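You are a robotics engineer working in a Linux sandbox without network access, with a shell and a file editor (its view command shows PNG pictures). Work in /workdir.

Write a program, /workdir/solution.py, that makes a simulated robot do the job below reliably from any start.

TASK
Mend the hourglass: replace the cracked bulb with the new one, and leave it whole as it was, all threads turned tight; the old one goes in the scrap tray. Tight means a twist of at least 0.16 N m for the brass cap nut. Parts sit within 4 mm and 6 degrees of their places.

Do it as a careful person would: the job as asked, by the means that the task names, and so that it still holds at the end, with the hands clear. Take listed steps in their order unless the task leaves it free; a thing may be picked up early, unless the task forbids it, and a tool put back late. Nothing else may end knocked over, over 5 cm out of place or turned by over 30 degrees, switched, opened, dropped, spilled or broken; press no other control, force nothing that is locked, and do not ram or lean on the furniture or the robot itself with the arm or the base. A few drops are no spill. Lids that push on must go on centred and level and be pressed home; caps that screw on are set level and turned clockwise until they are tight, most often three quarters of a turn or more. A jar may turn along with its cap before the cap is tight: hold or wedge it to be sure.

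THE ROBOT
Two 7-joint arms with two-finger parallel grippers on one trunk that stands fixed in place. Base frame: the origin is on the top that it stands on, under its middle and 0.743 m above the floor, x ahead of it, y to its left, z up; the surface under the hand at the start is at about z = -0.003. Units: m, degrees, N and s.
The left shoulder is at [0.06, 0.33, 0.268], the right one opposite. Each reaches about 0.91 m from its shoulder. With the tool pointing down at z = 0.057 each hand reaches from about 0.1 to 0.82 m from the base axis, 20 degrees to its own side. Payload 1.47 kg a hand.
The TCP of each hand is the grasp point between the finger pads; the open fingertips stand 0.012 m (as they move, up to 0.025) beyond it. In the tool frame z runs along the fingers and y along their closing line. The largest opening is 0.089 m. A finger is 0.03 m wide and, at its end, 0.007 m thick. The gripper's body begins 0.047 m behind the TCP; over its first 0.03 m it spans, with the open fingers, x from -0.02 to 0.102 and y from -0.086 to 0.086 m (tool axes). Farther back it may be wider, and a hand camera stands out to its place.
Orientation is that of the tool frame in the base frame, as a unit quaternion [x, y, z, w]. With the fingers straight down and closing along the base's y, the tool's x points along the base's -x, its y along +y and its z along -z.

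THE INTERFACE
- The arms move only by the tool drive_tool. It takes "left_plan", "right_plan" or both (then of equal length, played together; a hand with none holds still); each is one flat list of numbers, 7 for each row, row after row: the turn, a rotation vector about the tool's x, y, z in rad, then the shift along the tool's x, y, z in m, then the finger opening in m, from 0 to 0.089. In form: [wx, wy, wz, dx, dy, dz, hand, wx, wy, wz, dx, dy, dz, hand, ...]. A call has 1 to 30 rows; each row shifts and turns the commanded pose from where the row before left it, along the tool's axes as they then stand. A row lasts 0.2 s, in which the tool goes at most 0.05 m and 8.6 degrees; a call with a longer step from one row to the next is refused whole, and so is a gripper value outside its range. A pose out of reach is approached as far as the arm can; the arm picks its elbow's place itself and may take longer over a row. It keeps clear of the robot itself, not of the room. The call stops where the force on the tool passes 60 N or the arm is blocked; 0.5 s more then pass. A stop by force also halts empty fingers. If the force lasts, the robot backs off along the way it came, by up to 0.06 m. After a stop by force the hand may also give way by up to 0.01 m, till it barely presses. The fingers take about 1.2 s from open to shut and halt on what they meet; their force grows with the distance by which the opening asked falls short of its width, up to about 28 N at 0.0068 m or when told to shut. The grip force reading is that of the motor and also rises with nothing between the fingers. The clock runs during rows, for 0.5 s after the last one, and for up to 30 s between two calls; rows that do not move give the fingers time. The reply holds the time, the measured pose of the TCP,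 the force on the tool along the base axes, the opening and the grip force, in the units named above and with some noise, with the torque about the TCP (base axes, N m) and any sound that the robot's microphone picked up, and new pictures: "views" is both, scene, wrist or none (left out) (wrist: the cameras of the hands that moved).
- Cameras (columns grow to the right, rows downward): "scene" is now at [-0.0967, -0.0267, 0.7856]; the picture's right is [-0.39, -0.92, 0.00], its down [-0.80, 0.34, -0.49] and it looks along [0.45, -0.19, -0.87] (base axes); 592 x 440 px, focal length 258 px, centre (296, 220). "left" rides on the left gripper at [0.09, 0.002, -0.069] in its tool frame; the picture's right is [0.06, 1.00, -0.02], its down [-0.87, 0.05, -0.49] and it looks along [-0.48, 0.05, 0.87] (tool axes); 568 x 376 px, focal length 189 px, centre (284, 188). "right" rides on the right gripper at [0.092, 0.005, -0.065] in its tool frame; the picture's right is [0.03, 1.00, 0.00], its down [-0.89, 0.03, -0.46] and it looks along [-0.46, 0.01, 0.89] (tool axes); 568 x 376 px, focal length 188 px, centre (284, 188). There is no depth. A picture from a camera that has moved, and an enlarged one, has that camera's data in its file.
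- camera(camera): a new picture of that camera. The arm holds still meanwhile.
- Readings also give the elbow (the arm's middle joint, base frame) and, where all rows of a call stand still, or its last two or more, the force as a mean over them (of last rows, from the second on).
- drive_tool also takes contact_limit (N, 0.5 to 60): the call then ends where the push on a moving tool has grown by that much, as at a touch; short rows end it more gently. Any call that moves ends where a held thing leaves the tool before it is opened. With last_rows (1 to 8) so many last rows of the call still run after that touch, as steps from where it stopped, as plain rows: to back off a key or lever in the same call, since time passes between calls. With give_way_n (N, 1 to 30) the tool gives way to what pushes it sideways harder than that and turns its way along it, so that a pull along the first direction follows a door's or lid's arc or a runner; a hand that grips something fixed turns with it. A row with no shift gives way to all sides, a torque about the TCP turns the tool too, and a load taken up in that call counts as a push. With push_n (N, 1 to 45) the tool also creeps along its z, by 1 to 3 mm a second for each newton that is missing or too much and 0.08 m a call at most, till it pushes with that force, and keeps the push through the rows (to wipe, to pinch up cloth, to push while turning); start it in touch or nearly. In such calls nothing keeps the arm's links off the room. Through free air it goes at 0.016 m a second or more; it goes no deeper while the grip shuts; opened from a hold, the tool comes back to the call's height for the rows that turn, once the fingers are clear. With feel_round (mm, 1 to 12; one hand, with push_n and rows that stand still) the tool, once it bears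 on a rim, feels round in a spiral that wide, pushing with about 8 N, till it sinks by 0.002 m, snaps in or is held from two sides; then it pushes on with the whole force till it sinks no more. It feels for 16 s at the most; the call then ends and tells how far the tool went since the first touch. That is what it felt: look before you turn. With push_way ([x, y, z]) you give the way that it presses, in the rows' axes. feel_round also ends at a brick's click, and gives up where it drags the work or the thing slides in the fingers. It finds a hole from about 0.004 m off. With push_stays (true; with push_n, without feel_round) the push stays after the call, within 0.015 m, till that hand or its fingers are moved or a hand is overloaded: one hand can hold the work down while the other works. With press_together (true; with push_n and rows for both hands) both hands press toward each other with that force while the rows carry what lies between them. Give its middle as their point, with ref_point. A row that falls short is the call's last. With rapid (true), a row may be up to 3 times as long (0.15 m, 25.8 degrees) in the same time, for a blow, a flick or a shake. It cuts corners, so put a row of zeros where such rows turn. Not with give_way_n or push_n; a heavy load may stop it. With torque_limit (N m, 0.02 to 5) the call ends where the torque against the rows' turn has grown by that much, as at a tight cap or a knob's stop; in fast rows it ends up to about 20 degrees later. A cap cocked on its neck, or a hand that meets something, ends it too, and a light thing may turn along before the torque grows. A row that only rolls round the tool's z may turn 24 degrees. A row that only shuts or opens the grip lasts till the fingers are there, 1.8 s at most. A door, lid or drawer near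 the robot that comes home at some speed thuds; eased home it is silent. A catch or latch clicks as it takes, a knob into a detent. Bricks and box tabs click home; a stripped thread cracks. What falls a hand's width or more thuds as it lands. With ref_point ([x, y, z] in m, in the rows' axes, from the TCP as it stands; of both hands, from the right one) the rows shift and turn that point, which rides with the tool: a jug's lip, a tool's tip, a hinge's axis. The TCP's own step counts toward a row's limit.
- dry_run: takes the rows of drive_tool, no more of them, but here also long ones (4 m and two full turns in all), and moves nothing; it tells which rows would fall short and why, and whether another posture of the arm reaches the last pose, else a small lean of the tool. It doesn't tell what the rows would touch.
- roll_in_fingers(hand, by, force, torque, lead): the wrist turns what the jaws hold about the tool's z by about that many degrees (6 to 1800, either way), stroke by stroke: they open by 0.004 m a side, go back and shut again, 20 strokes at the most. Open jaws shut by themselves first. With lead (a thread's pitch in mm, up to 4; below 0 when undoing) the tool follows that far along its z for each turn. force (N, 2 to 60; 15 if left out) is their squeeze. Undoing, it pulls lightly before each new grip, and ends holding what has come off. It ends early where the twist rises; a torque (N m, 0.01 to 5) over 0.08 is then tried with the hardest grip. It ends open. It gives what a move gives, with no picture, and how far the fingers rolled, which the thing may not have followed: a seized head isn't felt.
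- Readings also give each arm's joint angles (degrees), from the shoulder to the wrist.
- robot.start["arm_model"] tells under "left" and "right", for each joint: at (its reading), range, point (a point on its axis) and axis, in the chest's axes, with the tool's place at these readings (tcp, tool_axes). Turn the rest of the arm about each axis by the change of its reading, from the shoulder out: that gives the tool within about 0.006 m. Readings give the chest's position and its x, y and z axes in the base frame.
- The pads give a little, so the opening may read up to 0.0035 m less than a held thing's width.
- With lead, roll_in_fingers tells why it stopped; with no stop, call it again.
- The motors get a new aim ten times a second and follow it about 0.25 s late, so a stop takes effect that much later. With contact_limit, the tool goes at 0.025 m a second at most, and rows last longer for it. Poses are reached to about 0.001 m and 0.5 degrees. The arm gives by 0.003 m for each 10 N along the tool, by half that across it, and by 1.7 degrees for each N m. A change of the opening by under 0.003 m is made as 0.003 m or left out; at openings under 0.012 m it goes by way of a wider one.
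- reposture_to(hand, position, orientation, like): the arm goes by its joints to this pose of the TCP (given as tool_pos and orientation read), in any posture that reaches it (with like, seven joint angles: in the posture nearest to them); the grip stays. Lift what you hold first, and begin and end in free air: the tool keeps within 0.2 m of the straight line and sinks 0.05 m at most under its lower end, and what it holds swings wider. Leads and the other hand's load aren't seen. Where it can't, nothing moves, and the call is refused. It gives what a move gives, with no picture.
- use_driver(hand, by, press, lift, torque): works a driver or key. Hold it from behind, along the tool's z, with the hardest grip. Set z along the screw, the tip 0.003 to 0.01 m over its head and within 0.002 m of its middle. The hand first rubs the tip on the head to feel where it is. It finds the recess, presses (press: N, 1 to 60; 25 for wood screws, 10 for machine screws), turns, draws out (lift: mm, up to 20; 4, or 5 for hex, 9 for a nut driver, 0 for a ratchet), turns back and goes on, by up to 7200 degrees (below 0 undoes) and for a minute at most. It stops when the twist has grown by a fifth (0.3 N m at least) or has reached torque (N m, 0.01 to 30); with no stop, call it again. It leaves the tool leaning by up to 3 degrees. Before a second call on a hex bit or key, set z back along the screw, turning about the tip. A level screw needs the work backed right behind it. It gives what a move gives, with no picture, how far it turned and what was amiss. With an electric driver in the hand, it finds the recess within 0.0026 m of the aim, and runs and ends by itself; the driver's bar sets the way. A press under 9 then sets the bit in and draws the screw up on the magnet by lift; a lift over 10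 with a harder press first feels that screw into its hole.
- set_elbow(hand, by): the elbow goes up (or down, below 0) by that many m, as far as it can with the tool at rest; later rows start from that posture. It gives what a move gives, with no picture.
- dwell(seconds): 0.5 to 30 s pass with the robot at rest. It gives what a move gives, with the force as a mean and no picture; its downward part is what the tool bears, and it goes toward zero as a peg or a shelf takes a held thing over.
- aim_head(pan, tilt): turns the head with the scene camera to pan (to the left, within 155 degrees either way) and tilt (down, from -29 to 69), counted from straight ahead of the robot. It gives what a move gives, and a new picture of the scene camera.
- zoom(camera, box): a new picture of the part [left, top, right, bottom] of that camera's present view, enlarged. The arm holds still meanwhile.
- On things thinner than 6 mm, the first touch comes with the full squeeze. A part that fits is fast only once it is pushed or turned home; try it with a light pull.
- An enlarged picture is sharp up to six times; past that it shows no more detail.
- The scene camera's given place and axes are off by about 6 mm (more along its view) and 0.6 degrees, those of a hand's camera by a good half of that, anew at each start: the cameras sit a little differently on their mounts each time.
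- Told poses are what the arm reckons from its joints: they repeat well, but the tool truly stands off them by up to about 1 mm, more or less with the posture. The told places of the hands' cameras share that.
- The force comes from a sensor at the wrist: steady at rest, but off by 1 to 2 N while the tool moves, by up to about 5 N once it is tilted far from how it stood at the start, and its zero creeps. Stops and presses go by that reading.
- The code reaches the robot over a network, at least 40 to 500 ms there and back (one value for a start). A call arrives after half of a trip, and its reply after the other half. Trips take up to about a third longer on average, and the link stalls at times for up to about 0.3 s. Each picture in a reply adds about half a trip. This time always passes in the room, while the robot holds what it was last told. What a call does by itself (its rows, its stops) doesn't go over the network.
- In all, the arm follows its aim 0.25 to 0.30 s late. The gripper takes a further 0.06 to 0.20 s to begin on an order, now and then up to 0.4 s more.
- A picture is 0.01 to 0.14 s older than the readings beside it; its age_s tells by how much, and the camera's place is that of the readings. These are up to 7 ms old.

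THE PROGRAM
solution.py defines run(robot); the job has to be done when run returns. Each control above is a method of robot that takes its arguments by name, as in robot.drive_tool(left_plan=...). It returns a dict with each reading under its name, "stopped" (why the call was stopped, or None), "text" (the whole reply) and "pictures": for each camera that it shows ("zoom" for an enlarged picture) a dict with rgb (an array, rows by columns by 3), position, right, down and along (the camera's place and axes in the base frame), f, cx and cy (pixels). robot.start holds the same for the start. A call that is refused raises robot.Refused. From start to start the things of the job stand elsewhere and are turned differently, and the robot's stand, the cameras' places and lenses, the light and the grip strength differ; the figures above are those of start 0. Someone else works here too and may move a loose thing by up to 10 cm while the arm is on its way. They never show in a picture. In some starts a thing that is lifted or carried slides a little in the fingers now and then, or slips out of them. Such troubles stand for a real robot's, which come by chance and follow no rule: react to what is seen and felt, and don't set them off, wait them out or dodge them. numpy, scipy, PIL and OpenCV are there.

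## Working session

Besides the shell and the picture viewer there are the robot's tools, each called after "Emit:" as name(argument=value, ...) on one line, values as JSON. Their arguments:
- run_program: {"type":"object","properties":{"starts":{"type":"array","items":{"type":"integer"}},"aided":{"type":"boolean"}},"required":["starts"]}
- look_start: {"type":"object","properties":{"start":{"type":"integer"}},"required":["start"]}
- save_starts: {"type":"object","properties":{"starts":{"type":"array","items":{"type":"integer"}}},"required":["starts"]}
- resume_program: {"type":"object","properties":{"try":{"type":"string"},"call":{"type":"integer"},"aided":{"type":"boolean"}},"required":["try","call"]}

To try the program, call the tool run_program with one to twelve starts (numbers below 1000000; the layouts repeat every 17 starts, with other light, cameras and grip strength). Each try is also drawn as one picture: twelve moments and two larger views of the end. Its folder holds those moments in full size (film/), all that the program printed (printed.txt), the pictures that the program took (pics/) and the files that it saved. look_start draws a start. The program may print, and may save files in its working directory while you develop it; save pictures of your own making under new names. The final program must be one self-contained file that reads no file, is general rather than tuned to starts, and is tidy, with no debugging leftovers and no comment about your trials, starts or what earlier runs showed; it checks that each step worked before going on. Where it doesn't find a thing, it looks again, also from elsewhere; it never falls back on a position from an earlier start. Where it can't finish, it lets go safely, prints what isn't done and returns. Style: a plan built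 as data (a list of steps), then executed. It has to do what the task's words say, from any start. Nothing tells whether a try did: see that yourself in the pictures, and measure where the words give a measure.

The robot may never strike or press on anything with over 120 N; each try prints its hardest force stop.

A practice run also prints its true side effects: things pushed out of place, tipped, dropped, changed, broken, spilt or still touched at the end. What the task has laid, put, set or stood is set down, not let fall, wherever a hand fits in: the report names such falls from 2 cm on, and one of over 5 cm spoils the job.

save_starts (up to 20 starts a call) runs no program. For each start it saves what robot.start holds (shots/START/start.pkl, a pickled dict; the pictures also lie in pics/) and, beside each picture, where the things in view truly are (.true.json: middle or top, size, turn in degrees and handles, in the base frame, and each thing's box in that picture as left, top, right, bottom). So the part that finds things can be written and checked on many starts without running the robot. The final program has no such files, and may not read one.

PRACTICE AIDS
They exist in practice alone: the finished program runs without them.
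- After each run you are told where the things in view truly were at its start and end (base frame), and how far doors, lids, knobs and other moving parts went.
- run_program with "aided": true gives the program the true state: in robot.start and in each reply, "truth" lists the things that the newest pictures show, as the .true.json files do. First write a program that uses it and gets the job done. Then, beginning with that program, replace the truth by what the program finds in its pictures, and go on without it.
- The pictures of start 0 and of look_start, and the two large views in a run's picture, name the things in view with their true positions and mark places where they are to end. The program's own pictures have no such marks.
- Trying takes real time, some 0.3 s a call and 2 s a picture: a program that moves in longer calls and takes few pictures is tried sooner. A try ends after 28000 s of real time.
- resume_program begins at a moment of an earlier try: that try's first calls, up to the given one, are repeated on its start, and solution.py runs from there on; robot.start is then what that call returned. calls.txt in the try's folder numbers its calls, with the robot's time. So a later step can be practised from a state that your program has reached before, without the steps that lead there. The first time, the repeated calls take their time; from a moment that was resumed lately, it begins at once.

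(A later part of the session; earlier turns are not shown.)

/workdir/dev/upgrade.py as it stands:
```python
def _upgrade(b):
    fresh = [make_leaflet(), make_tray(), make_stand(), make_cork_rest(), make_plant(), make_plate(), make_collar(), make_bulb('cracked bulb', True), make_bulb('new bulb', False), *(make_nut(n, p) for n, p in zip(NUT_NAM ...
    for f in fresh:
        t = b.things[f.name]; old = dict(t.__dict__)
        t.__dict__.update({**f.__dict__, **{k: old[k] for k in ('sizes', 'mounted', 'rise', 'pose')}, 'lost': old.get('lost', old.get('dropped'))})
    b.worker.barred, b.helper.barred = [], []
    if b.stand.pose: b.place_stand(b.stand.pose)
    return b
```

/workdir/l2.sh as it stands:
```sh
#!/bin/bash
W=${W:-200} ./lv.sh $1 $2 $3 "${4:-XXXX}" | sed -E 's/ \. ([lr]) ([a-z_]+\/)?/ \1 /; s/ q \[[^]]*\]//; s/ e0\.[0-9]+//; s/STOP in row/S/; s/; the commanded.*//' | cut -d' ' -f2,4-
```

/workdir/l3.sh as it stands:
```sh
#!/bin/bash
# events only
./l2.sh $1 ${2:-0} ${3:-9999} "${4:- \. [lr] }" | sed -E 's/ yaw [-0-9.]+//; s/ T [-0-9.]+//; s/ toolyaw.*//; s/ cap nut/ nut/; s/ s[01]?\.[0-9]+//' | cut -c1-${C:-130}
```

```bash
cd /workdir; cat dev/p7_fallen*; cat dev/tail.py | head -120
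```

```text
# ---------------------------------------------------------------- parts that have fallen or were moved

SLANTS = 0, -15, -25                   # how the hand may lean to get in beside something tall


def rests(part, views, places, step, colours=()):
    """For each way in which a part may lie, its best pose on the places and the match; best first."""
    found = []
    for tilt in part.tilts:
        count = int(5 * part.extent * abs(np.sin(np.radians(tilt))) / step) + 1
        for yaw in np.arange(count) * 360 / count:
            pose = part.resting(tipped(yaw, tilt))
            found.append(search(views, part.outline, pose, places + pose.origin, step, colours=colours))
    return sorted(found, key=lambda rest: -rest[1])


def footholds(bench, part, middle):
    """Places around a point on which a part may rest: on the table and on the flat things there."""
    places, exact = around(at_height(middle, bench.table), 0.18, part.step), part is not bench.plate
    flats = bench.bodies([thing for thing in bench.things.values() if thing.core is None], exact)
    decks = [places[apart(places, flat) < flat[2]] + (flat[4] - bench.table) * UP
             for flat in flats[len(bench.fixtures):] if flat[2] > 0.015]
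    places = np.unique(np.vstack([places, *decks]), axis=0)
    taken = np.vstack([bench.bodies([part], exact), bench.worker.body[:1], bench.helper.body[:1]])
    return places[gap(placed(drum(4 * MM, 0.01, MM), places, 0), taken) > 0]


def examine(bench, part):
    """Tell from close by whether a part is where it was spotted, and note how it lies."""
    floor, step = part.bottom, 0.6 * part.step
    look = at_height(floor, max(bench.skyline(part), floor[2] + part.height) + LOOK_HEIGHT)
    views = bench.views_from(look, 2, part.middle[None], part.extent + 0.012)
    fits = [fit(views, part.outline, pose, z=3 * MM, tilt=3, yaw=6, spread=step)
            for pose, _ in rests(part, views, around(floor, 0.011, step), step)[:24]]
    part.pose, score = max(fits, key=lambda rest: rest[1])
    if part.askew:
        return score > 0.36
    part.pose = part.pose.upright(floor[2] if abs(part.pose.origin[2] - floor[2]) < 3 * MM else part.pose.origin[2])
    return bench.confirm(part, any_turn=True)


def back_in_seat(bench, part):
    """Tell whether a part that was lost over the stand has fallen into its own place there."""
    play = THREAD * (part in bench.nuts)
    seat = bench.stand.pose.shifted(part.seat + play * UP)
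    if apart(part.pose.origin, seat.origin) < 0.05:
        part.pose = seat
        pose = bench.measure(part)
        if pose and np.all(np.abs(pose.origin - seat.origin) < 3 * MM + play * UP):
            part.mounted, part.rise = True, float(np.clip(play + pose.origin[2] - seat.origin[2], 0, play))
            bench.place_stand(bench.stand.pose)
    return part.mounted


def hunt(bench, part, last):
    """Search the table for a part, first around its last place and then farther and farther out."""
    tried, colours = [np.zeros(3)], [colour for colour in part.colours if colour[0] is not WOOD]
    others = np.array([other.middle for other in bench.parts if not other.lost])
    middles = grid((0.18, -0.55), (0.45, 0.6), 0.22, bench.table)
    middles = middles[apart(middles, bench.worker.shoulder) < 0.75]
    for middle in (last, *middles[np.argsort(apart(middles, last))]):
        with suppress(Trouble):
            views = bench.wide_views(np.clip(middle[:2], *WORK_AREA))
            places = footholds(bench, part, middle)
            for reach, least in ((0.09, 2 * part.sure), *[(0.3, part.sure)] * 3):
                fresh = places[(apart(places[:, None], tried).min(1) > 0.015) & (apart(places, middle) < reach)]
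                pose, score = rests(part, views, fresh, part.step, colours)[0]
                if score > least:
                    part.pose = pose
                    tried.append(part.middle)
                    if examine(bench, part) and np.linalg.norm(others - part.middle, axis=1).min() > 0.01:
                        return True
    return False


def locate(bench, part):
    """Find a loose part exactly, wherever and however it lies."""
    last = part.pose
    if part.lost or part.askew or not bench.confirm(part):
        part.lost = True
        if not (back_in_seat(bench, part) or hunt(bench, part, last.origin)):
            part.pose = last
            raise Trouble(f'the {part.name} is nowhere to be seen')
        alike = [part.pose.axes @ turned(turn * UP) for turn in (0, 120, 240)]
        part.lost, part.pose.axes = False, max(alike, key=lambda axes: axes[:, 0] @ last.axes[:, 0])


def is_handy(bench, part):
    """Whether a part is in its seat, or stands where the hand gets at it from straight above."""
    bench.worker.opening = part.span + SLACK
    return part.mounted or not part.askew and bench.twist_room(part.grasp, [part]).max() > 4 * MM


def approaches(bench, part):
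    """Ways for the hand to come down on a part: how good each is, its top and its end."""
    arm, grasp, axis = bench.worker, part.grasp, part.pose.axes[:, 2]
    obstacles, slope = bench.obstacles([part], exact=True), apart(axis, UP)
    for aside, lean in product(range(-180, 180, 180 if part.height * slope > 0.05 else 15), SLANTS):
        axes = downward(heading(axis) + aside, lean)
        goal = Pose(grasp - fingertip(part.span) * (UP + axes[:, 2]) + 0.014 * abs(axes[2, 0]) * UP, axes)
        high = goal.shifted((goal.origin[2] - LEANING_HEIGHT) * UP)
        points = np.linspace(high.origin, goal.origin, 12)
        twists = arm.twist_for(points, goal.yaw)
        misfit = (2e-5 * abs(aside) + 4 * MM * abs(toward(aside)[1])) * slope + 2e-4 * abs(lean) + 1e-6 * abs(twists[0])
        if np.abs(twists).max() < 160 and arm.reaches(high):
            yield min(arm.room(points, twists, obstacles, lean).min(), 8 * MM) - misfit, high, goal


def clear_around(bench, part):
    """Move the loose parts away that stand next to a part."""
    for other in bench.parts:
        if not (other in (part, bench.old_bulb) or other.mounted) and apart(other.pose.origin, part.grasp) < 0.13:
            locate(bench, other)
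            if is_handy(bench, other):
                bench.pick(other)
                lay_aside(bench)


def gather(bench, part):
    """Pick up a part that lies askew or in a tight spot, if possible with the camera toward its top."""
    arm = bench.worker
    arm.opening = part.span + SLACK
    merit, high, goal = max(approaches(bench, part), key=lambda way: way[0], default=(-1, None, None))
    if merit < -0.012:
        clear_around(bench, part)
        raise Trouble(f'the hand does not get at the {part.name}')
    bench.go(high.origin, arm.twist_for(high.origin, goal.yaw))
    arm.move(arm.line(high))
    arm.settle(high)
    if arm.creep(goal.origin[2], 3, 5 * MM) and arm.position[2] > goal.origin[2] + 4 * MM:
        arm.bar(goal)
        raise Trouble(f'something is in the way of the fingers at the {part.name}')
    arm.play(arm.fingers(0.0))
    arm.carry(part)
    if arm.creep(arm.position[2] + 0.03, 7, 4 * MM):
        arm.let_go()
        raise Trouble(f'the {part.name} does not come up')
    arm.unlean()


def can_lean(bench, way, twist):
    """Whether the working arm gets through these poses and keeps clear of everything."""
    arm = bench.worker
    joints = arm.natural_joints(way[0].origin, twist)
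    for pose in way:
        joints = arm.chain.solve(pose, joints)
        if joints is None or joints[3] > 168 or abs(joints[2]) > 60:
            return False
        if gap(arm.chain.body(joints)[6:-4], bench.obstacles()[:-1]) < CLEARANCE / 2:
            return False
    return True


def lay_down(bench, place, twist, lean):
    """Let the load down with its middle over a place and the hand leaning, if the arm can."""
    arm, part = bench.worker, bench.worker.load
    hand = arm.pose_for(place, twist, lean)
    goal = place + part.resting(hand.axes @ arm.held.axes).origin - hand.axes @ arm.held.origin
    high = Pose(at_height(goal, LEANING_HEIGHT), hand.axes)
    twist = arm.twist_for(goal, arm.azimuth(place) + twist)
    way = [arm.pose_for(high.origin, twist, lean / 2), high, Pose(goal + 0.025 * UP, hand.axes)]
    if abs(twist) > TWISTS[-1] or not can_lean(bench, way, twist):
        return False
    bench.go(high.origin, twist)
    if not arm.can_follow([high, Pose(goal, hand.axes)]):
        return False
    for pose in way[1:]:
        arm.move(arm.line(pose, ROW_SHIFT / 2))
    arm.creep(goal[2] - 0.015, 2.5, 1.5 * MM)
    arm.let_go()
    part.lost = True
    arm.creep(arm.position[2] + 0.05, 8, 5 * MM)
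    arm.move(arm.line(high, ROW_SHIFT / 2))
    arm.unlean()
    return True


def stand_up(bench):
    """Set the load down in the open, with the hand leaning so that it comes as near upright as may be."""
    arm, part = bench.worker, bench.worker.load
    axis = arm.held.axes[:, 2]
    wanted = wrap(np.degrees(np.arctan2(axis[0], -axis[2])) - 20) + 20
    backward = wanted < -45
    lean = 0.0 if backward else min(wanted, 95 if part.grip > 0.09 else 50)
    places = bench.free_places(part.extent + 0.01, part.grip + fingertip(0.0))[:200:8]
    options = list(product(places, (100, -100, 130, -130) if backward else (70, -70, 100, -100, 35, -35, 0)))
    for place, twist in options:
        room = arm.room(place + (part.grip + 0.02) * UP, twist, bench.obstacles(), lean)
        if room > CLEARANCE and lay_down(bench, place, twist, lean):
            return
    if not any(lay_down(bench, place, twist, 0.0) for place, twist in options):
        raise Trouble(f'there is no room to lay the {part.name} down')


def lay_aside(bench):
    """Set the load down where it is easy to pick up again."""
    arm = bench.worker
    bench.straighten()
    if arm.load.askew:
        stand_up(bench)
    else:
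        bench.set_down(bench.free_places(arm.load.bulk[0, 2], arm.held.origin[2])[0])


def retrieve(bench, part):
    """Find a loose part and, where it lies askew or in a tight spot, stand it up in the open."""
    for _ in range(6):
        locate(bench, part)
        if is_handy(bench, part):
            return
        gather(bench, part)
        lay_aside(bench)
    raise Trouble(f'the {part.name} does not stay upright')


def is_mounted(bench, part):
    """Whether a part is in its place in the stand. A loose one is found and made ready to pick up."""
    if not part.mounted:
        retrieve(bench, part)
    return part.mounted


def free_hand(bench):
    """Get the working hand empty and clear."""
    arm, part = bench.worker, bench.worker.load
    if part:
        arm.creep(arm.position[2] + 0.02, 8, 3 * MM)
        arm.unlean()
        lay_aside(bench)
        part.lost = True
    arm.let_go()
    arm.unlean()
    with suppress(Trouble):
        arm.rise(LEANING_HEIGHT)


def let_down(bench):
    """As a last resort, lower the load right where it is till it bears, and let go of it."""
    arm = bench.worker
    if arm.load:
        arm.creep(bench.table + fingertip(0.0), 2.5, 4 * MM)
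        arm.let_go()
        free_hand(bench)


# ================= DEBUG TAIL
import pickle, base64, zlib, time, traceback, sys, os
_L = open('log.txt', 'w'); _S = dict(n=0, clock=0.0, truth={}, bench=None, pic=0, t0=time.time())
np.set_printoptions(suppress=True, precision=4, linewidth=250)
def _log(*a): print('%4d %6.1f' % (_S['n'], _S['clock']), *a, file=_L, flush=True)
class _Proxy:
    def __init__(s, robot): s._r = robot; s.start = robot.start; s.Refused = robot.Refused
    def __getattr__(s, name):
        def f(**kw):
            who = [fr.name for fr in traceback.extract_stack()[:-2] if fr.name not in ('run', 'perform', '_perform', '_run', '_w', 'play', '<listcomp>', '<genexpr>')][-3:]
            _S['n'] += 1
            try: r = getattr(s._r, name)(**kw)
            except s.Refused as e: _log('REFUSED', name, who, e); raise
            _S['clock'] = r.get('clock', _S['clock'])
            if r.get('pictures'):
                _S['pic'] += 1
                _S['truth'] = r.get('truth') or []
            side = 'right' if 'right_plan' in kw or kw.get('hand') == 'right' or kw.get('camera') == 'right' else 'left'
            g = lambda k: r.get(side + '_' + k)
            if name == 'dry_run': _log('  dry', r['text'][:300])
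            elif name not in ('zoom', 'camera', 'aim_head'):
                yaw = heading(Rotation.from_quat(g('orientation')).as_matrix()[:, 0]); p = np.array(g('tool_pos'))
                extra = {k: v for k, v in r.items() if not k.startswith(('left', 'right', 'chest', 'head', 'truth', 'clock', 'text', 'pict', 'stopped', 'arm_m'))}
                other = r.get(('left' if side == 'right' else 'right') + '_force')
                _log('  .', side[0], '/'.join(who), len(kw.get(side + '_plan', ())) // 7, p, 'tw%.0f' % wrap(yaw - heading(p - [.06, .33 if side == 'left' else -.33, 0])), 'F', g('force'), 'T', g('torque')[2], 'w', g('width'), 'e%.2f' % g('elbow')[2], 'q', np.round(g('joint angles')).astype(int).tolist(), *(['oF', other] if np.abs(other).max() > 3 else []), *([extra] if extra else []), *(['STOP', r['stopped'][8:130]] if r['stopped'] else []))
                if not r['stopped'] and ('short' in r['text'] or 'reach' in r['text']): _log('TEXT', [l[:300] for l in r['text'].split('\n') if 'short' in l or 'reach' in l])
                if any(w in r['text'] for w in ('sound', 'heard', 'thud', 'crack')): _log('SOUND', [l for l in r['text'].split('\n') if any(w in l for w in ('sound', 'heard', 'thud'))])
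            return r
        return f
def _truth(name, pose):
    name = {'stand': 'hourglass stand', 'top plate': 'walnut top plate'}.get(name, 'brass cap nut' if 'nut' in name else name)
    ts = [t for t in _S['truth'] if t['name'] == name and 'centre' in t]
    if not ts or pose is None: return ''
    t = min(ts, key=lambda t: apart(t['centre'], pose.origin))
    return 'err %s yaw %.1f tilt %s' % (((pose.origin - [*t['centre'][:2], t['foot_top_z'][0]]) * 1e3).round(1), wrap(pose.yaw - t['yaw'] - 90, 120), t['tilt'])
def _keep(tag, views, outline, pose):
    d = [dict(jpg=cv2.imencode('.jpg', v.rgb[..., ::-1], [1, 95])[1].tobytes(), f=v.focal, cx=v.centre[0] + .5, cy=v.centre[1] + .5, position=v.told_origin, right=v.told_axes[:, 0], down=v.told_axes[:, 1], along=v.told_axes[:, 2], p=v.tool and v.tool.origin, R=v.tool and v.tool.axes, w=getattr(v, '_w', 0), err=v.error) for v in views]
    with open('fits.pkl', 'ab') as f: pickle.dump(dict(tag=tag, n=_S['n'], views=d, outline=outline.astype(np.float32), pose=(pose.origin, pose.axes, pose.scale), truth=_S['truth']), f)
_vi = View.__init__
def _vinit(self, picture, tool=None, opening=0.0, *a): _vi(self, picture, tool, opening, *a); self._w = opening
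View.__init__ = _vinit
View.__getstate__ = lambda v: {**{k: x for k, x in v.__dict__.items() if k not in ('tone', 'tensors', 'tint', 'rgb')}, 'rgb': cv2.imencode('.jpg', v.rgb, [1, 92])[1]}
def _vset(v, d): v.__dict__.update(d); v.rgb = cv2.imdecode(v.rgb, 1); v.tone = np.log(v.rgb.astype(np.float32) + 25); v.tensors = {}
View.__setstate__ = _vset
_search, _fit = search, fit
def search(views, outline, *a, **k):
    r = _search(views, outline, *a, **k); fr = sys._getframe(1)
    if fr.f_code.co_name == 'spot':
        n = fr.f_locals['thing'].name; _log('spot', n, '%.2f' % r[1], r[0].origin, 's%.2f' % r[0].scale, _truth(n, r[0])); _keep('spot ' + n, views, outline, r[0])
    return r
def _nutlog(fr):
    while fr and fr.f_code.co_name != 'stroke': fr = fr.f_back
    if not fr: return []
    nut = fr.f_locals['nut']; return ['| rise %.1f' % (nut.rise * 1e3), _truth(nut.name, nut.pose)]
def fit(views, outline, pose, **k):
    r = _fit(views, outline, pose, **k); fr = sys._getframe(1); t = fr.f_locals.get('thing'); n = t.name if t else 'stand'
    if 'spread' in k:
        if r[1] > _S.get('best', (0, 0))[1]: _S['best'] = r + (views,)
        return r
    moved = (r[0].origin - t.pose.origin) * 1e3 if t else np.zeros(3)
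    _log('fit', fr.f_code.co_name, n, '%.2f' % r[1], r[0].origin, 'y%.1f t%.1f s%.3f' % (r[0].yaw, r[0].tilt, r[0].scale), 'moved', moved.round(1), _truth(n, r[0]), *_nutlog(fr)); _keep(fr.f_code.co_name + ' ' + n, views, outline, r[0])
    return r
_examine, _rests = examine, rests
def rests(part, views, places, step, *a):
    r = _rests(part, views, places, step, *a)
    if a: _log('sight', part.name, '%.2f' % r[0][1], r[0][0].origin, 't%.0f' % r[0][0].tilt); _keep('sight', views, part.outline, r[0][0])
    return r
def examine(bench, part):
    _S['best'] = (0, 0); ok = _examine(bench, part); p, s, v = _S['best']
    _log('examine', part.name, ok, '%.2f' % s, part.bottom, 't%.0f h%.0f' % (p.tilt, heading(p.axes[:, 2])), _truth(part.name, Pose(part.bottom, np.eye(3)))); _keep('examine', v, part.outline, p)
    return ok
def _tinit(self, *a): Exception.__init__(self, *a); _log('TROUBLE', *a); print('T%d' % _S['n'], str(a[0])[:110])
Trouble.__init__ = _tinit
def _inhand(arm, tag):
    t = arm.load
    if not t or not _S.get('aided'): return
    t.pose = arm.tool.carrying(arm.held); v = arm.view(t.pose.point(t.outline[:, POINT]), 0.008)
    e = _truth(t.name, Pose(t.bottom, np.eye(3)) if t.askew else t.pose); _log('inhand', tag, t.name, e, 'toolyaw %.0f' % arm.tool.yaw); _keep('inhand ' + tag + ' ' + t.name, [v], t.outline, t.pose)
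_carry, _lower = Arm.carry, Bench.lower
def _c(self, thing): _carry(self, thing); _inhand(self, 'grip')
def _w(self, *a):
    r = _lower(self, *a); _log('lowered %.1f' % (r * 1e3)); _inhand(self.worker, 'down'); return r
_let = Arm.let_go
def _lg(self):
    if sys._getframe(1).f_code.co_name == 'lay_down': _inhand(self, 'laid')
    _let(self)
Arm.carry, Bench.lower, Arm.let_go = _c, _w, _lg
class _P(pickle.Pickler):
    def persistent_id(s, o):
        if isinstance(o, _Proxy): return 'robot'
        if isinstance(o, type) and globals().get(o.__name__) is o and o.__name__ != 'Rotation': return o.__name__
class _U(pickle.Unpickler):
    def persistent_load(s, k): return _S['robot'] if k == 'robot' else globals()[k]
_perform = perform
def perform(bench, step):
    if step in _ALL:
        i = _ALL.index(step); _log('STEP', i, step, 'real %.0f' % (time.time() - _S['t0']))
        with open('state%02d.pkl' % i, 'wb') as f: _P(f).dump((_S['n'], bench))
    def guarded(*a):
        try: step.action(*a)
        except Trouble: raise
        except Exception: _log('CRASH', traceback.format_exc()); print('CRASH', traceback.format_exc()[-250:]); raise
    _S['step'] = _ALL.index(step) if step in _ALL else -1
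    r = _perform(bench, Step(step.words, guarded, step.thing))
    if '_after' in globals(): _after(bench, _S['step'])
    return r
_fh = free_hand
def free_hand(bench):
    try: _fh(bench)
    except Trouble: raise
    except Exception: _log('CRASH', traceback.format_exc()); print('CRASH', traceback.format_exc()[-250:]); raise
_ALL = list(PLAN); _run = run; _Bench = Bench
STATE = None; STEPS = None
#OPTIONS
def run(robot):
    global PLAN
    _S['robot'] = p = _Proxy(robot)
    _S['aided'] = 'truth' in robot.start
```

```bash
cd /workdir; cat dev/p3_vision*; cat dev/p5_arm*
```

```text
# ---------------------------------------------------------------- vision

class View:
    """A picture with its camera. A hand camera's view also knows its tool and mounting error."""

    def __init__(self, picture, tool=None, opening=0.0, mount_error=np.zeros(6)):
        self.rgb = np.asarray(picture['rgb'])
        self.tone = np.log(self.rgb.astype(np.float32) + 25)
        self.focal = picture['f']
        self.centre = np.array([picture['cx'], picture['cy']]) - 0.5
        self.told_origin = np.array(picture['position'], float)
        told = np.column_stack([picture['right'], picture['down'], picture['along']])
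        self.told_axes = turned(turn_of(told))
        self.tool = tool
        self.correct(mount_error)
        self.clear = np.zeros(self.rgb.shape[:2], np.uint8)
        self.clear[2:-2, 2:-2] = 1
        if tool is not None:
            for block in finger_blocks(opening):
                self.hide(tool.point(block))
        self.tensors = {}

    def correct(self, error):
        """Apply a mounting error: a shift along the tool's axes, a turn about the camera's."""
        self.error = np.array(error)
        self.origin = self.told_origin + (self.tool.axes @ self.error[:3] if self.tool else 0)
        self.axes = self.told_axes @ turned(self.error[3:])

    def hide(self, corners):
        """Leave out what lies behind the convex body with these corners."""
        pixels = np.clip(self.project(corners), -20000, 20000).astype(np.int32)
        cv2.fillConvexPoly(self.clear, cv2.convexHull(pixels), 0)

    def project(self, points):
        local = (points - self.origin) @ self.axes
        return self.centre + self.focal * local[..., :2] / np.maximum(local[..., 2:], 1e-4)

    def pixel_size(self, point):
        return max((point - self.origin) @ self.axes[:, 2], 0.02) / self.focal

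    def read(self, image, pixels):
        """Values of an image at the pixels, and which of the pixels are in clear view."""
        rows = np.clip(pixels[..., 1] + 0.5, 0, image.shape[0] - 1).astype(np.intp)
        columns = np.clip(pixels[..., 0] + 0.5, 0, image.shape[1] - 1).astype(np.intp)
        return image[rows, columns], self.clear[rows, columns] > 0

    @cached_property
    def tint(self):
        """How much cooler, rosier and lighter than the table's wood each pixel is."""
        red, green, blue = np.log(cv2.medianBlur(self.rgb, 5) + 4.0).transpose(2, 0, 1)
        tint = np.dstack([blue - red, (red + blue) / 2 - green, (red + green + blue) / 3])
        wood, clear = self.read(tint, self.project(grid((0.15, -0.3), (0.42, 0.5), 0.01, 0.0)))
        return tint - np.median(wood[clear] if clear.any() else wood, axis=0)

    def shows(self, colour, points):
        """Which of the points have a tint within these bounds, and which are in clear view."""
        tint, clear = self.read(self.tint, self.project(points))
        return ((tint > colour[0]) & (tint < colour[1])).all(-1) & clear, clear

    def tensor(self, blur):
        """Products (xx, xy, yy) of the colour gradient, in units of the picture's grain."""
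        blur = float(np.clip(round(blur * 2) / 2, 1.0, 5.0))
        if blur not in self.tensors:
            smooth = cv2.GaussianBlur(self.tone, (0, 0), blur)
            gx, gy = (cv2.Scharr(smooth, -1, 1 - i, i) * (blur / 32) for i in (0, 1))
            products = np.dstack([(gx * gx).sum(2), (gx * gy).sum(2), (gy * gy).sum(2)])
            grain = np.percentile(products[..., 0] + products[..., 2], 35)
            self.tensors[blur] = products / (6 * grain + 0.02 ** 2)
        return self.tensors[blur]


def edge_power(tensor, normals):
    """Squared gradient across an edge with these normals, and how like that edge it is (0 to 1)."""
    nx, ny = normals[..., 0], normals[..., 1]
    across = np.maximum(tensor[..., 0] * nx * nx + 2 * tensor[..., 1] * nx * ny
                        + tensor[..., 2] * ny * ny, 0)
    along = np.maximum(tensor[..., 0] + tensor[..., 2] - across, 0)
    return across, across / (across + 10 * along + 1)


def trace(view, outline, pose, shifts=0.0):
    """Pixels and picture normals of an outline's bits, and which of them make an edge there."""
    points = pose.point(outline[:, POINT]) + shifts
    sight = view.origin - points
    first, second = (np.einsum('...ij,ij->...i', sight, outline[:, face] @ pose.axes.T) > 0
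                     for face in (FACE_A, FACE_B))
    pixels = view.project(points)
    along = view.project(points + 1e-4 * outline[:, TANGENT] @ pose.axes.T) - pixels
    along /= np.linalg.norm(along, axis=-1, keepdims=True) + 1e-12
    shown = (first != second) | (first & (outline[:, CREASE] > 0))
    return pixels, along[..., ::-1] * [1, -1], shown


def edge_scores(views, outline, pose, origins, step):
    """For each origin, the share of the outline that the views show as edges."""
    found, seen, wanted = np.zeros((3, len(origins)))
    for view in views:
        tensor = view.tensor(0.5 * step / view.pixel_size(origins.mean(0) + outline[:, 2].mean() * UP))
        for part in np.array_split(np.arange(len(origins)), len(origins) * len(outline) // 200000 + 1):
            pixels, normals, shown = trace(view, outline, pose, (origins[part] - pose.origin)[:, None])
            values, clear = view.read(tensor, pixels)
            found[part] += (edge_power(values, normals)[1] * (shown & clear)).sum(1)
            seen[part] += (shown & clear).sum(1)
            wanted[part] += shown.sum(1)
    return found / np.maximum(seen, 0.5 * wanted + 1e-9)


def colour_shares(views, colour, points):
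    """For each row of points, the share of them that the views show in that colour."""
    matching, clear = np.sum([view.shows(colour, points) for view in views], axis=(0, -1))
    return matching / np.maximum(clear, 0.5 * len(views) * points.shape[-2])


def around(point, reach, step):
    return grid(point[:2] - reach, point[:2] + reach, step, point[2])


def search(views, outline, pose, origins, step, turns=(0.0,), sizes=(1.0,), colours=()):
    """The pose, at one of the origins, in which an outline matches best, and how well.

    Colours are pairs of a colour and the points of the thing that should show it.
    """
    best, best_score = pose, 0.0
    for turn, size in product(turns, sizes):
        trial = Pose(pose.origin, turned(turn * UP) @ pose.axes, size * pose.scale)
        shares = np.ones(len(origins))
        for colour, points in colours:
            shares *= colour_shares(views, colour, trial.point(points) + (origins - pose.origin)[:, None])
        if not shares.any():
            continue
        likely = np.flatnonzero(shares > 0.3 * shares.max())
        scores = shares[likely] * edge_scores(views, outline, trial, origins[likely], step)
        if scores.max() > best_score:
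            best, best_score = Pose(origins[likely[scores.argmax()]], trial.axes, trial.scale), scores.max()
    return best, best_score


def nearest_edges(view, outline, pose, spread):
    """The shown bits of an outline, each with the picture's edge near it, its normal and a weight."""
    pixels, normals, shown = trace(view, outline, pose)
    shown &= view.read(view.clear, pixels)[1]
    pixels, normals = pixels[shown], normals[shown]
    if not shown.any():
        return outline[shown, POINT], pixels, normals, np.zeros(0)
    offsets = np.arange(-np.ceil(2.5 * spread) - 1, np.ceil(2.5 * spread) + 1.5)
    lines = (pixels[:, None] + offsets[:, None] * normals[:, None]).astype(np.float32)
    tensor = cv2.remap(view.tensor(max(1.0, spread / 4)), lines[..., 0], lines[..., 1], cv2.INTER_LINEAR)
    across, likeness = edge_power(tensor, normals[:, None])
    before, here, after = np.sqrt([across[:, :-2], across[:, 1:-1], across[:, 2:]])
    likeness = likeness[:, 1:-1] * ((here > before) & (here >= after))
    merit = likeness * here ** 0.3 * np.exp(-0.5 * (offsets[1:-1] / spread) ** 2)
    pick = np.arange(len(pixels)), merit.argmax(1)
    bend = np.minimum(before[pick] - 2 * here[pick] + after[pick], -1e-6)
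    offset = offsets[1:-1][pick[1]] + np.clip(0.5 * (before[pick] - after[pick]) / bend, -0.5, 0.5)
    return outline[shown, POINT], pixels + offset[:, None] * normals, normals, likeness[pick]


def fit(views, outline, pose, xy=3 * MM, z=0.0, tilt=0.0, yaw=0.0, scale=0.0, mount=(0.0,) * 6,
        spread=1.2 * MM):
    """Pull an outline onto the edges in the views. Each keyword says how uncertain that is.

    Gives the pose and the share of the outline that lies on edges, with all directions counting
    alike. With a mount uncertainty the views' common mounting error is fitted too.
    """
    freedom = np.array([xy, xy, z, tilt, tilt, yaw, scale, *mount])
    free = np.flatnonzero(freedom)
    first_error = views[0].error

    def posed(steps):
        change = np.zeros(len(freedom))
        change[free] = steps * freedom[free]
        if any(mount):
            for view in views:
                view.correct(first_error + change[7:])
        return Pose(pose.origin + change[:3], turned(change[3:6]) @ pose.axes, pose.scale + change[6])

    def misses(steps):
        trial = posed(steps)
        return np.concatenate([((view.project(trial.point(bits)) - edges) * normals).sum(1) / width
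                               for view, width, (bits, edges, normals, _) in zip(views, widths, matches)])

    sizes = np.array([view.pixel_size(pose.point(outline[:, POINT].mean(0))) for view in views])
    steps = np.zeros(len(free))
    for tolerance in np.geomspace(spread, 0.35 * MM, 8):
        widths = np.maximum(tolerance / sizes, 1.0)
        matches = [nearest_edges(view, outline, posed(steps), w) for view, w in zip(views, widths)]
        quality = np.concatenate([match[3] for match in matches])
        miss = misses(steps)
        slopes = np.column_stack([(misses(steps + 0.01 * e) - miss) / 0.01 for e in np.eye(len(free))])
        for _ in range(4):
            weights = quality / (1 + miss ** 2) ** 2
            move = -np.linalg.solve(slopes.T * weights @ slopes + np.eye(len(free)),
                                    slopes.T @ (weights * miss) + steps)
            steps, miss = steps + move, miss + slopes @ move
    result = posed(steps)
    wanted = sum(trace(view, outline, result)[2].sum() for view in views)
    ways = np.concatenate([heading(match[2]) % 180 // 30 + 6 * i for i, match in enumerate(matches)]).astype(int)
    weights = 1 / np.maximum(np.bincount(ways)[ways], 3)
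    share = weights @ (quality * (np.abs(miss) < 1.5)) / max(weights.sum(), 1)
    return result, float(share * min(1, 2 * len(miss) / max(wanted, 1)))


# ---------------------------------------------------------------- arms
# A hand that points down is placed by its TCP and its twist: the heading of its camera's side,
# counted from the line that runs from the shoulder through the TCP.

ROW_SHIFT, ROW_TURN, ROW_ROLL, ROWS_IN_A_CALL = 0.04, 8.0, 23.9, 30
CARE = 2.5                             # how many times slower the hand goes across with a load
TWISTS = np.arange(-152.0, 153.0, 8.0)
CLEARANCE = 0.015
CEILING, LEANING_HEIGHT = 0.43, 0.27
HAND_LENGTH = 0.247                    # from the wrist to the TCP
FOLDED = 0.18                          # with the wrist nearer than this to the shoulder, the arm jams
LOOKOUT = np.array([0.0, -31.0, 0.0, 113.0, 0.0, 98.0, 0.0])


class Link:
    """The robot, with its latest readings."""

    def __init__(self, robot):
        self.robot = robot
        self.readings = dict(robot.start)

    def call(self, control, **arguments):
        plain = {name: np.asarray(value).tolist() for name, value in arguments.items()}
        try:
            reply = getattr(self.robot, control)(**plain)
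        except self.robot.Refused as refusal:
            raise Trouble(f'the robot refused {control} ({refusal})') from refusal
        self.readings.update(reply)
        return reply

    def scene_view(self):
        return View(self.call('aim_head', pan=0, tilt=62)['pictures']['scene'])


class Chain:
    """The joints and links of an arm."""

    def __init__(self, model, chest):
        self.rest = np.array(model['at'])
        self.low, self.high = np.transpose(model['range']) + [[8], [-8]]
        self.pivots = np.array(model['point']) + chest
        self.spindles = np.array(model['axis']) / np.linalg.norm(model['axis'], axis=1, keepdims=True)
        self.tool = Pose(np.array(model['tcp']) + chest, turned(turn_of(np.transpose(model['tool_axes']))))

    def forward(self, joints):
        """The tool's pose, and a point on each joint's axis and its direction."""
        link, pivots, spindles = Pose(np.zeros(3), np.eye(3)), [], []
        turns = turned(self.spindles * (joints - self.rest)[:, None])
        for pivot, spindle, turn in zip(self.pivots, self.spindles, turns):
            pivots.append(link.point(pivot))
            spindles.append(link.axes @ spindle)
            link = link.carrying(Pose(pivot - turn @ pivot, turn))
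        return link.carrying(self.tool), np.array(pivots), np.array(spindles)

    def solve(self, goal, joints):
        """Joint angles near the given ones that bring the tool to a pose, or None."""
        for _ in range(60):
            tool, pivots, spindles = self.forward(joints)
            miss = np.concatenate([goal.origin - tool.origin, 0.2 * np.radians(turn_of(goal.axes @ tool.axes.T))])
            if np.linalg.norm(miss) < MM:
                return joints
            slopes = np.hstack([np.cross(spindles, tool.origin - pivots), 0.2 * spindles])
            move = np.degrees(slopes @ np.linalg.solve(slopes.T @ slopes + 1e-3 * np.eye(6), miss))
            joints = np.clip(joints + move * min(1, 20 / np.abs(move).max()), self.low, self.high)
        return None

    def body(self, joints):
        """The room that the arm takes up, from its foot to its fingers."""
        tool, (_, shoulder, upper, elbow, wrist, _, flange), spindles = self.forward(joints)
        bulge = shoulder + 0.06 * spindles[1]
        hand = [((0, 0, 0), 0.022), ((0, 0, -0.06), 0.04), ((0.08, 0, -0.08), 0.035), ((0, 0, -0.13), 0.05)]
        return np.vstack([drum(0.068, shoulder[2] + 0.05, -0.02, shoulder), drum(0.1, 0.02, -0.02, shoulder),
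                          *(ball(point, 0.055) for point in np.linspace(bulge, upper, 4)), ball(elbow, 0.09),
                          *(ball(point, 0.07) for point in np.linspace(elbow, wrist, 5)[1:]), ball(flange, 0.05),
                          *(ball(tool.point(point), radius) for point, radius in hand)])


class Arm:
    def __init__(self, link, side):
        self.link, self.side = link, side
        self.chain = Chain(link.readings['arm_model'][side], link.readings['chest position'])
        self.shoulder = self.chain.pivots[1]
        self.aim = self.tool           # the commanded pose, from which the next rows start
        self.opening = 0.088
        self.mount_error = np.zeros(6)
        self.first_view = self.view()
        self.rest = LOOKOUT            # its posture while the other arm works
        self.barred = []               # places that its camera did not get to
        self.load = None               # the thing in the fingers
        self.held = None               # its pose in the tool's frame

    # ---- where it is

    def reading(self, name):
        return np.array(self.link.readings[f'{self.side}_{name}'], float)

    @property
    def position(self):
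        return self.reading('tool_pos')

    @property
    def tool(self):
        return Pose(self.position, Rotation.from_quat(self.reading('orientation')).as_matrix())

    @property
    def twist(self):
        return self.twist_for(self.position, self.tool.yaw)

    @property
    def body(self):
        return self.chain.body(self.reading('joint angles'))

    def azimuth(self, point):
        return heading(point - self.shoulder)

    def twist_for(self, point, yaw):
        return wrap(yaw - self.azimuth(point))

    def pose_for(self, point, twist, lean=0.0):
        return Pose(point, downward(self.azimuth(point) + twist, lean))

    def natural_joints(self, point, twist):
        """Rough joint angles for a place and twist, with the elbow over the line to the hand."""
        sign = self.chain.spindles[0, 2]
        return np.array([sign * self.azimuth(point), 0, 0, 120, 0, 60, -sign * twist])

    def reach(self, height):
        """How far from the shoulder the TCP gets at this height, pointing down."""
        return 0.076 + np.sqrt(0.63 ** 2 - (height + HAND_LENGTH - self.shoulder[2]) ** 2)

    def reaches(self, pose):
        wrist = pose.point(-HAND_LENGTH * UP)
        return FOLDED < apart(wrist, self.shoulder) < self.reach(wrist[2] - HAND_LENGTH)

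    def hand_bulk(self, lean):
        """The room that the hand and its load take up, counted from the TCP."""
        half = (self.load.width if self.load else self.opening) / 2
        pairs = [(0.009, half + 0.005, 0.008, 0.02, -0.025), (-0.009, half + 0.005, 0.008, 0.02, -0.025),
                 (0, half + 0.014, 0.022, 0.05, 0.012), (0, 0.035, 0.032, 0.11, 0.047)]
        bulk = np.vstack([*(drum(*size, (x, side * y)) for x, y, *size in pairs for side in (-1, 1)),
                          *(drum(0.046, z + 0.04, z) for z in np.arange(0.06, 0.29, 0.04)),
                          drum(0.036, 0.115, 0.047, (0.078, 0))])
        centres = np.column_stack([bulk[:, :2], bulk[:, 3:].mean(1)])
        bulk += (centres @ tipped(0, -lean).T - centres)[:, [0, 1, 1, 2, 2]]
        if self.load:
            return np.vstack([bulk, self.load.body(Pose(np.zeros(3), downward(0, lean)).carrying(self.held))])
        return bulk

    def room(self, points, twists, obstacles, lean=0.0):
        """The gap between the hand and the obstacles at these places and twists."""
        return gap(placed(self.hand_bulk(lean), points, self.azimuth(points) + twists), obstacles)

    # ---- seeing

    def view(self, points=None, margin=0.0):
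        """A picture from the hand's camera, enlarged around the points if there are any."""
        if points is None:
            picture = self.link.call('camera', camera=self.side)['pictures'][self.side]
        else:
            camera = self.first_view
            camera.correct(self.mount_error)
            points = camera.tool.point((points - self.position) @ self.tool.axes)
            size = np.array(camera.clear.shape[::-1])
            pixels = np.clip(camera.project(points), 0, size)
            span = np.ptp(pixels, axis=0) + 2.4 * margin / camera.pixel_size(points.mean(0))
            half = size / 2 * np.clip((span / size).max(), 1 / 6, 1)
            middle = np.clip((pixels.min(0) + pixels.max(0)) / 2, half, size - half)
            box = np.round([*middle - half, *middle + half]).astype(int)
            picture = self.link.call('zoom', camera=self.side, box=box)['pictures']['zoom']
        return View(picture, self.tool, float(self.reading('width')), self.mount_error)

    # ---- moving

    def row(self, turn=(0, 0, 0), shift=(0, 0, 0)):
        return np.round([*np.radians(turn), *shift, self.opening], 7)

    def rows_through(self, poses):
        steps = [pose.seen_from(before) for before, pose in zip([self.aim, *poses], poses)]
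        return [self.row(turn_of(step.axes), step.origin) for step in steps]

    def play(self, rows, **options):
        """Run the rows; gives why the robot stopped short, or None."""
        for first in range(0, len(rows), ROWS_IN_A_CALL):
            part = rows[first:first + ROWS_IN_A_CALL]
            stopped = self.link.call('drive_tool', **{f'{self.side}_plan': np.ravel(part)}, **options)['stopped']
            for row in part:
                self.aim = self.tool if stopped else self.aim.carrying(Pose(row[3:6], turned(np.degrees(row[:3]))))
            self.track_load()
            if stopped:
                return stopped
        return None

    def move(self, poses):
        """Go through the poses, in free air."""
        for _ in range(2):
            stopped = self.play(self.rows_through(poses))
            miss = poses[-1].seen_from(self.tool)
            distance, angle = np.linalg.norm(miss.origin), np.linalg.norm(turn_of(miss.axes))
            if distance > 2 * MM or angle > 0.8:
                self.aim = self.tool
            if stopped or distance > 0.03 or angle > 10:
                break
            if distance < 6 * MM:
                return
            poses = self.line(poses[-1])
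        self.bar(poses[-1])
        raise FellShort(f'the {self.side} arm fell short ({stopped or "out of reach"})')

    def bar(self, pose):
        """Note a pose that did not work out, so that the next try has the camera on another side."""
        self.barred.append(ball(pose.point([0.1, 0, -0.08]), 0.01))

    def line(self, goal, step=ROW_SHIFT):
        """Poses on the straight way to a pose."""
        way = goal.seen_from(self.aim)
        turn = turn_of(way.axes)
        count = int(max(np.linalg.norm(way.origin) / step, np.linalg.norm(turn) / ROW_TURN)) + 1
        return [self.aim.carrying(Pose(share * way.origin, turned(share * turn)))
                for share in np.arange(1, count + 1) / count]

    def rise(self, height):
        if self.position[2] < height - 5 * MM:
            self.follow([(at_height(self.position, height), self.twist)])

    def backed_off(self, height):
        """The aim, moved to a height: along the fingers where they slant a little, else plumb."""
        way = self.aim.axes[:, 2] if 150 < self.aim.tilt < 172 else UP
        return Pose(self.aim.origin + (height - self.aim.origin[2]) * way / way[2], self.aim.axes)

    def unlean(self):
        """Lift a leaning hand clear, and point its fingers down again."""
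        if self.aim.tilt < 176:
            height, axes = max(LEANING_HEIGHT, self.position[2]), downward(heading(self.aim.axes[:, 1]) + 90)
            with suppress(FellShort):
                self.move(self.line(self.backed_off(height), ROW_SHIFT / 2))
            self.move(self.line(Pose(at_height(self.aim.origin, height), axes), ROW_SHIFT / 2))

    def settle(self, goal):
        """Take out what is left between the tool and a pose close by."""
        for _ in range(3):
            if np.linalg.norm((goal.origin - self.position) * [1, 1, 0.6]) > 0.7 * MM:
                self.aim = Pose(0.3 * self.aim.origin + 0.7 * self.position, self.aim.axes)
                self.move(self.line(goal))

    def creep(self, height, limit, step):
        """Go up or down to a height, or till something is met; tells whether it was."""
        for attempt in range(5):
            start = self.position
            if not self.play(self.rows_through(self.line(self.backed_off(height), step)), contact_limit=limit):
                return False
            if attempt and abs(self.position[2] - start[2]) < 1.5 * MM:
                break
        return True

    def roll(self, by, rise=0.0, rate=ROW_ROLL):
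        """Rows that raise the twist by an angle while the tool rises."""
        count = max(int(np.ceil(abs(by) / rate)), 1)
        return [self.row((0, 0, -by / count), (0, 0, -rise / count))] * count

    def course(self, stops):
        """Places and twists, one for each row, that swing about the shoulder through the stops."""
        polar = [(self.azimuth(point), apart(point, self.shoulder), point[2], twist) for point, twist in stops]
        steps = polar[:1]
        for start, end in zip(np.array(polar), np.array(polar[1:])):
            swing, out, rise, twist = end - start
            across = np.hypot(np.radians(swing) * max(start[1], end[1]), out)
            length = np.hypot(across * (CARE if self.load else 1), rise)
            count = int(np.ceil(max(length / ROW_SHIFT, abs(swing) / ROW_TURN, abs(twist) / 360)))
            rest = swing + twist - np.clip(swing + twist, -ROW_TURN * count, ROW_TURN * count)
            arrived = end - [0, 0, 0, rest]
            steps += [*np.linspace(start, arrived, count + 1)[1:],
                      *np.linspace(arrived, end, int(np.ceil(abs(rest) / ROW_ROLL)) + 1)[1:]]
        azimuths, radii, heights, twists = np.transpose(steps[1:] or steps)
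        radii = np.minimum(radii, self.reach(heights))
        return at_height(self.shoulder, 0) + radii[:, None] * toward(azimuths) + heights[:, None] * UP, twists

    def follow(self, stops):
        start = self.aim.origin, self.twist_for(self.aim.origin, self.aim.yaw)
        self.move([self.pose_for(*step) for step in zip(*self.course([start, *stops]))])

    def travel(self, goal, twist, obstacles):
        """Rise as far as needed to clear the obstacles, go across and come down to the goal."""
        start, first = self.aim.origin, self.twist_for(self.aim.origin, self.aim.yaw)
        ends = np.array([at_height(start, CEILING), at_height(goal, CEILING)])
        needed = min(CLEARANCE, self.room(ends, np.array([first, twist]), obstacles).min() - MM)
        lowest = max(min(start[2], CEILING), goal[2])
        middle = (start + goal) / 2
        turning_places = [None, start, goal, middle, middle + [0.1, 0, 0], self.shoulder + [0.38, 0, 0]]
        routes = product(np.arange(lowest, max(lowest, CEILING) + 0.01, 0.012), turning_places)

        def length(route):
            return 2 * route[0] + apart(start if route[1] is None else route[1], ends).sum()

        best, best_room = None, 0.0
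        for height, via in sorted(routes, key=lambda route: round(length(route), 4)):
            detour = [] if via is None else [(via, first), (via, twist)]
            across = [(at_height(point, height), roll) for point, roll in [(start, first), *detour, (goal, twist)]]
            room = self.room(*self.course(across), obstacles).min()
            if room > best_room:
                best, best_room = across, room
            if best and best_room >= needed:
                break
        if not best:
            raise Trouble('there is no clear way for the hand')
        self.follow([*best, (goal, twist)])

    def reposture(self, joints):
        tool = self.chain.forward(joints)[0]
        stopped = self.link.call('reposture_to', hand=self.side, position=tool.origin, like=joints,
                                 orientation=Rotation.from_matrix(tool.axes).as_quat())['stopped']
        self.aim = self.tool
        if stopped:
            raise FellShort(f'the {self.side} arm fell short ({stopped})')

    def straighten(self, obstacles):
        """Where the elbow has wandered off to one side, bring it back over the line to the hand."""
        for share in (1, 0.5, 1):
            joints = self.reading('joint angles')
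            if abs(joints[2]) < (55 if self.load else 30):
                return
            with suppress(FellShort):
                self.rise(0.25 - self.hand_bulk(0)[:, 3].min())
            upright = self.natural_joints(self.position, self.twist)
            joints = self.chain.solve(self.aim, joints + share * (upright - joints))
            if joints is not None and self.room_on_way(joints, obstacles) > CLEARANCE:
                with suppress(Trouble):
                    self.reposture(joints)

    def room_on_way(self, joints, obstacles):
        """The gap between the arm and the obstacles on its way to these joint angles."""
        way = np.linspace(self.reading('joint angles'), joints, 9)[1:]
        return gap(np.array([self.chain.body(step)[3:] for step in way]), obstacles).min()

    def can_follow(self, poses):
        reply = self.link.call('dry_run', **{f'{self.side}_plan': np.ravel(self.rows_through(poses))})
        return 'fall short' not in reply['text']

    # ---- holding

    def fingers(self, opening):
        """Rows that bring the fingers to an opening."""
        self.opening = opening
        return [self.row()] * 2

    def pinches(self, thing):
        return abs(self.reading('width') - thing.span) < 2.5 * MM + 0.04 * thing.width

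    def close_on(self, thing):
        self.play(self.fingers(0.0))
        if not self.pinches(thing):
            thing.lost = not thing.mounted
            raise Trouble(f'the fingers missed the {thing.name}')

    def carry(self, thing):
        self.load, self.held, thing.mounted = thing, thing.pose.seen_from(self.tool), False
        self.held.origin[1] -= self.held.point(thing.grip * UP)[1]

    def track_load(self):
        thing = self.load
        if thing:
            thing.pose = self.tool.carrying(self.held)
            if self.reading('width') < 0.6 * thing.width:
                self.load, thing.lost = None, True
                raise Trouble(f'the {thing.name} slipped out of the fingers')

    def let_go(self):
        self.load = None
        if self.opening == 0.0:
            self.play(self.fingers(min(float(self.reading('width')) + 0.013, 0.088)))
```

```bash
cd /workdir; ./l3.sh 029_start116 | head -30; grep -n "fit match stand" runs/029_start116/log.txt | awk '{print $2,$7}' | sort -k2 -n | head -10; cat fp.py
```

```text
2 STEP 0 look over the table real 1
9 spot leaflet .59 [ .584 .304 -.003] 
9 spot scrap tray .45 [ .212 .528 -.003] 
9 spot stand .21 [ .314 .168 -.003] 
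9 spot new bulb .16 [ .338 .282 -.003] 
9 spot cork rest .17 [ .422 .414 -.003] 
9 spot plant .31 [ .608 -.2 -.003] 
9 STEP 1 choose the working arm real 20
10 STEP 2 measure the hourglass real 23
14 spot stand .17 [ .316 .158 -.003] 
26 fit match stand .67 [ .3134 .166 -.003 ] y32.3 t0.0 moved [-.6 . . ] 
26 fit match stand .61 [ .3166 .1683 -.003 ] y32.2 t0.0 moved [.6 .3 . ] 
26 fit match stand .63 [ .3188 .1656 -.003 ] y32.2 t0.0 moved [ .8 -.4 . ] 
26 fit match stand .57 [ .3156 .1631 -.003 ] y32.2 t0.0 moved [-.4 1.1 . ] 
26 fit calibrate stand .64 [ .3162 .1657 -.0035] y32.2 t0.0 moved [. . .] 
36 STEP 3 make room to work real 69
36 STEP 4 take off the first nut real 69
40 fit match stand .67 [ .3164 .1657 -.0052] y32.1 t0.0 moved [ .2 -.1 .4] 
44 fit match stand .61 [ .3159 .1655 -.0056] y32.1 t0.0 moved [-.5 -.2 . ] 
49 fit match stand .53 [ .3157 .166 -.0056] y33.1 t0.0 moved [-.7 .3 . ] | rise .8 
54 fit match stand .53 [ .3152 .1654 -.0056] y33.0 t0.0 moved [-.4 -.6 . ] | rise 1.5 
58 fit match stand .54 [ .3145 .1648 -.0056] y33.2 t0.0 moved [-.7 -.6 . ] | rise 2.3 
64 fit match stand .57 [ .3146 .164 -.0056] y33.4 t0.0 moved [ . -.8 . ] | rise 3.0 
71 fit match stand .58 [ .3142 .1631 -.0056] y33.6 t0.0 moved [-.3 -.9 . ] | rise 3.8 
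78 lowered .2
80 STEP 5 take off the second nut real 206
86 fit match stand .63 [ .314 .1633 -.0052] y33.7 t0.0 moved [-.2 .2 .4] 
90 fit match stand .58 [ .3143 .1633 -.0056] y33.7 t0.0 moved [.3 . . ] 
94 fit match stand .52 [ .3143 .1634 -.0056] y34.1 t0.0 moved [.3 .2 . ] | rise .8 
97 fit match stand .55 [ .3143 .1637 -.0056] y34.3 t0.0 moved [. .2 . ] | rise 1.5 
419 0.25
415 0.35
515 0.38
411 0.40
430 0.40
408 0.44
405 0.45
485 0.46
466 0.47
112 0.48
"""fits.pkl helpers"""
import pickle,cv2,numpy as np
import lib
from lib import *
def fits(run):
    out=[]
    with open(f'runs/{run}/fits.pkl','rb') as f:
        while True:
            try: out.append(pickle.load(f))
            except EOFError: return out
def views(d):
    return [View({**v,'rgb':cv2.imdecode(np.frombuffer(v['jpg'],np.uint8),1)[...,::-1].copy()},None if v['p'] is None else Pose(v['p'],v['R']),v['w'],v['err']) for v in d['views']]
def drawn(v,outline=None,pose=None,text=''):
    im=v.rgb[...,::-1].copy()
    if outline is not None:
        px,_,sh=trace(v,outline,pose)
        for p in px[sh]:
            if np.abs(p).max()<5000: cv2.circle(im,tuple(np.round(p).astype(int).tolist()),1,(255,0,255),-1)
    cv2.putText(im,text,(4,16),0,.55,(0,0,0),3); cv2.putText(im,text,(4,16),0,.55,(255,255,255),1)
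    return im
def sheet(ims,out,cols=4,w=400):
    ims=[cv2.resize(i,(w,int(w*376/568)),interpolation=cv2.INTER_AREA) for i in ims]
    ims+=[ims[0]*0]*(-len(ims)%cols)
    cv2.imwrite(out,np.vstack([np.hstack(ims[i:i+cols]) for i in range(0,len(ims),cols)]))
if __name__=='__main__':
    import sys
    run,a,b=sys.argv[1],int(sys.argv[2]),int(sys.argv[3]); raw='raw' in sys.argv; ims=[]
    for d in fits(run):
        if a<=d['n']<=b: ims+=[drawn(v,None if raw else d['outline'],Pose(*d['pose']),f"{d['n']} {d['tag']}") for v in views(d)]
    o=dict(x.split('=') for x in sys.argv if '=' in x)
    sheet(ims,'v/f.png',int(o.get('cols',4)),int(o.get('w',400))); print(len(ims))
class _U(pickle.Unpickler):
    def persistent_load(s,k): return None if k=='robot' else getattr(lib,k)
def state(run,i):
    def _vset(v,d): v.__dict__.update(d); v.rgb=cv2.imdecode(v.rgb,1); v.tone=np.log(v.rgb.astype(np.float32)+25); v.tensors={}
    View.__setstate__=_vset
    return _upgrade(_U(open(f'runs/{run}/'+(i if isinstance(i,str) else f'state{i:02d}')+'.pkl','rb')).load()[1])
exec(open('dev/upgrade.py').read())
np.set_printoptions(suppress=True,precision=3,linewidth=200)
```

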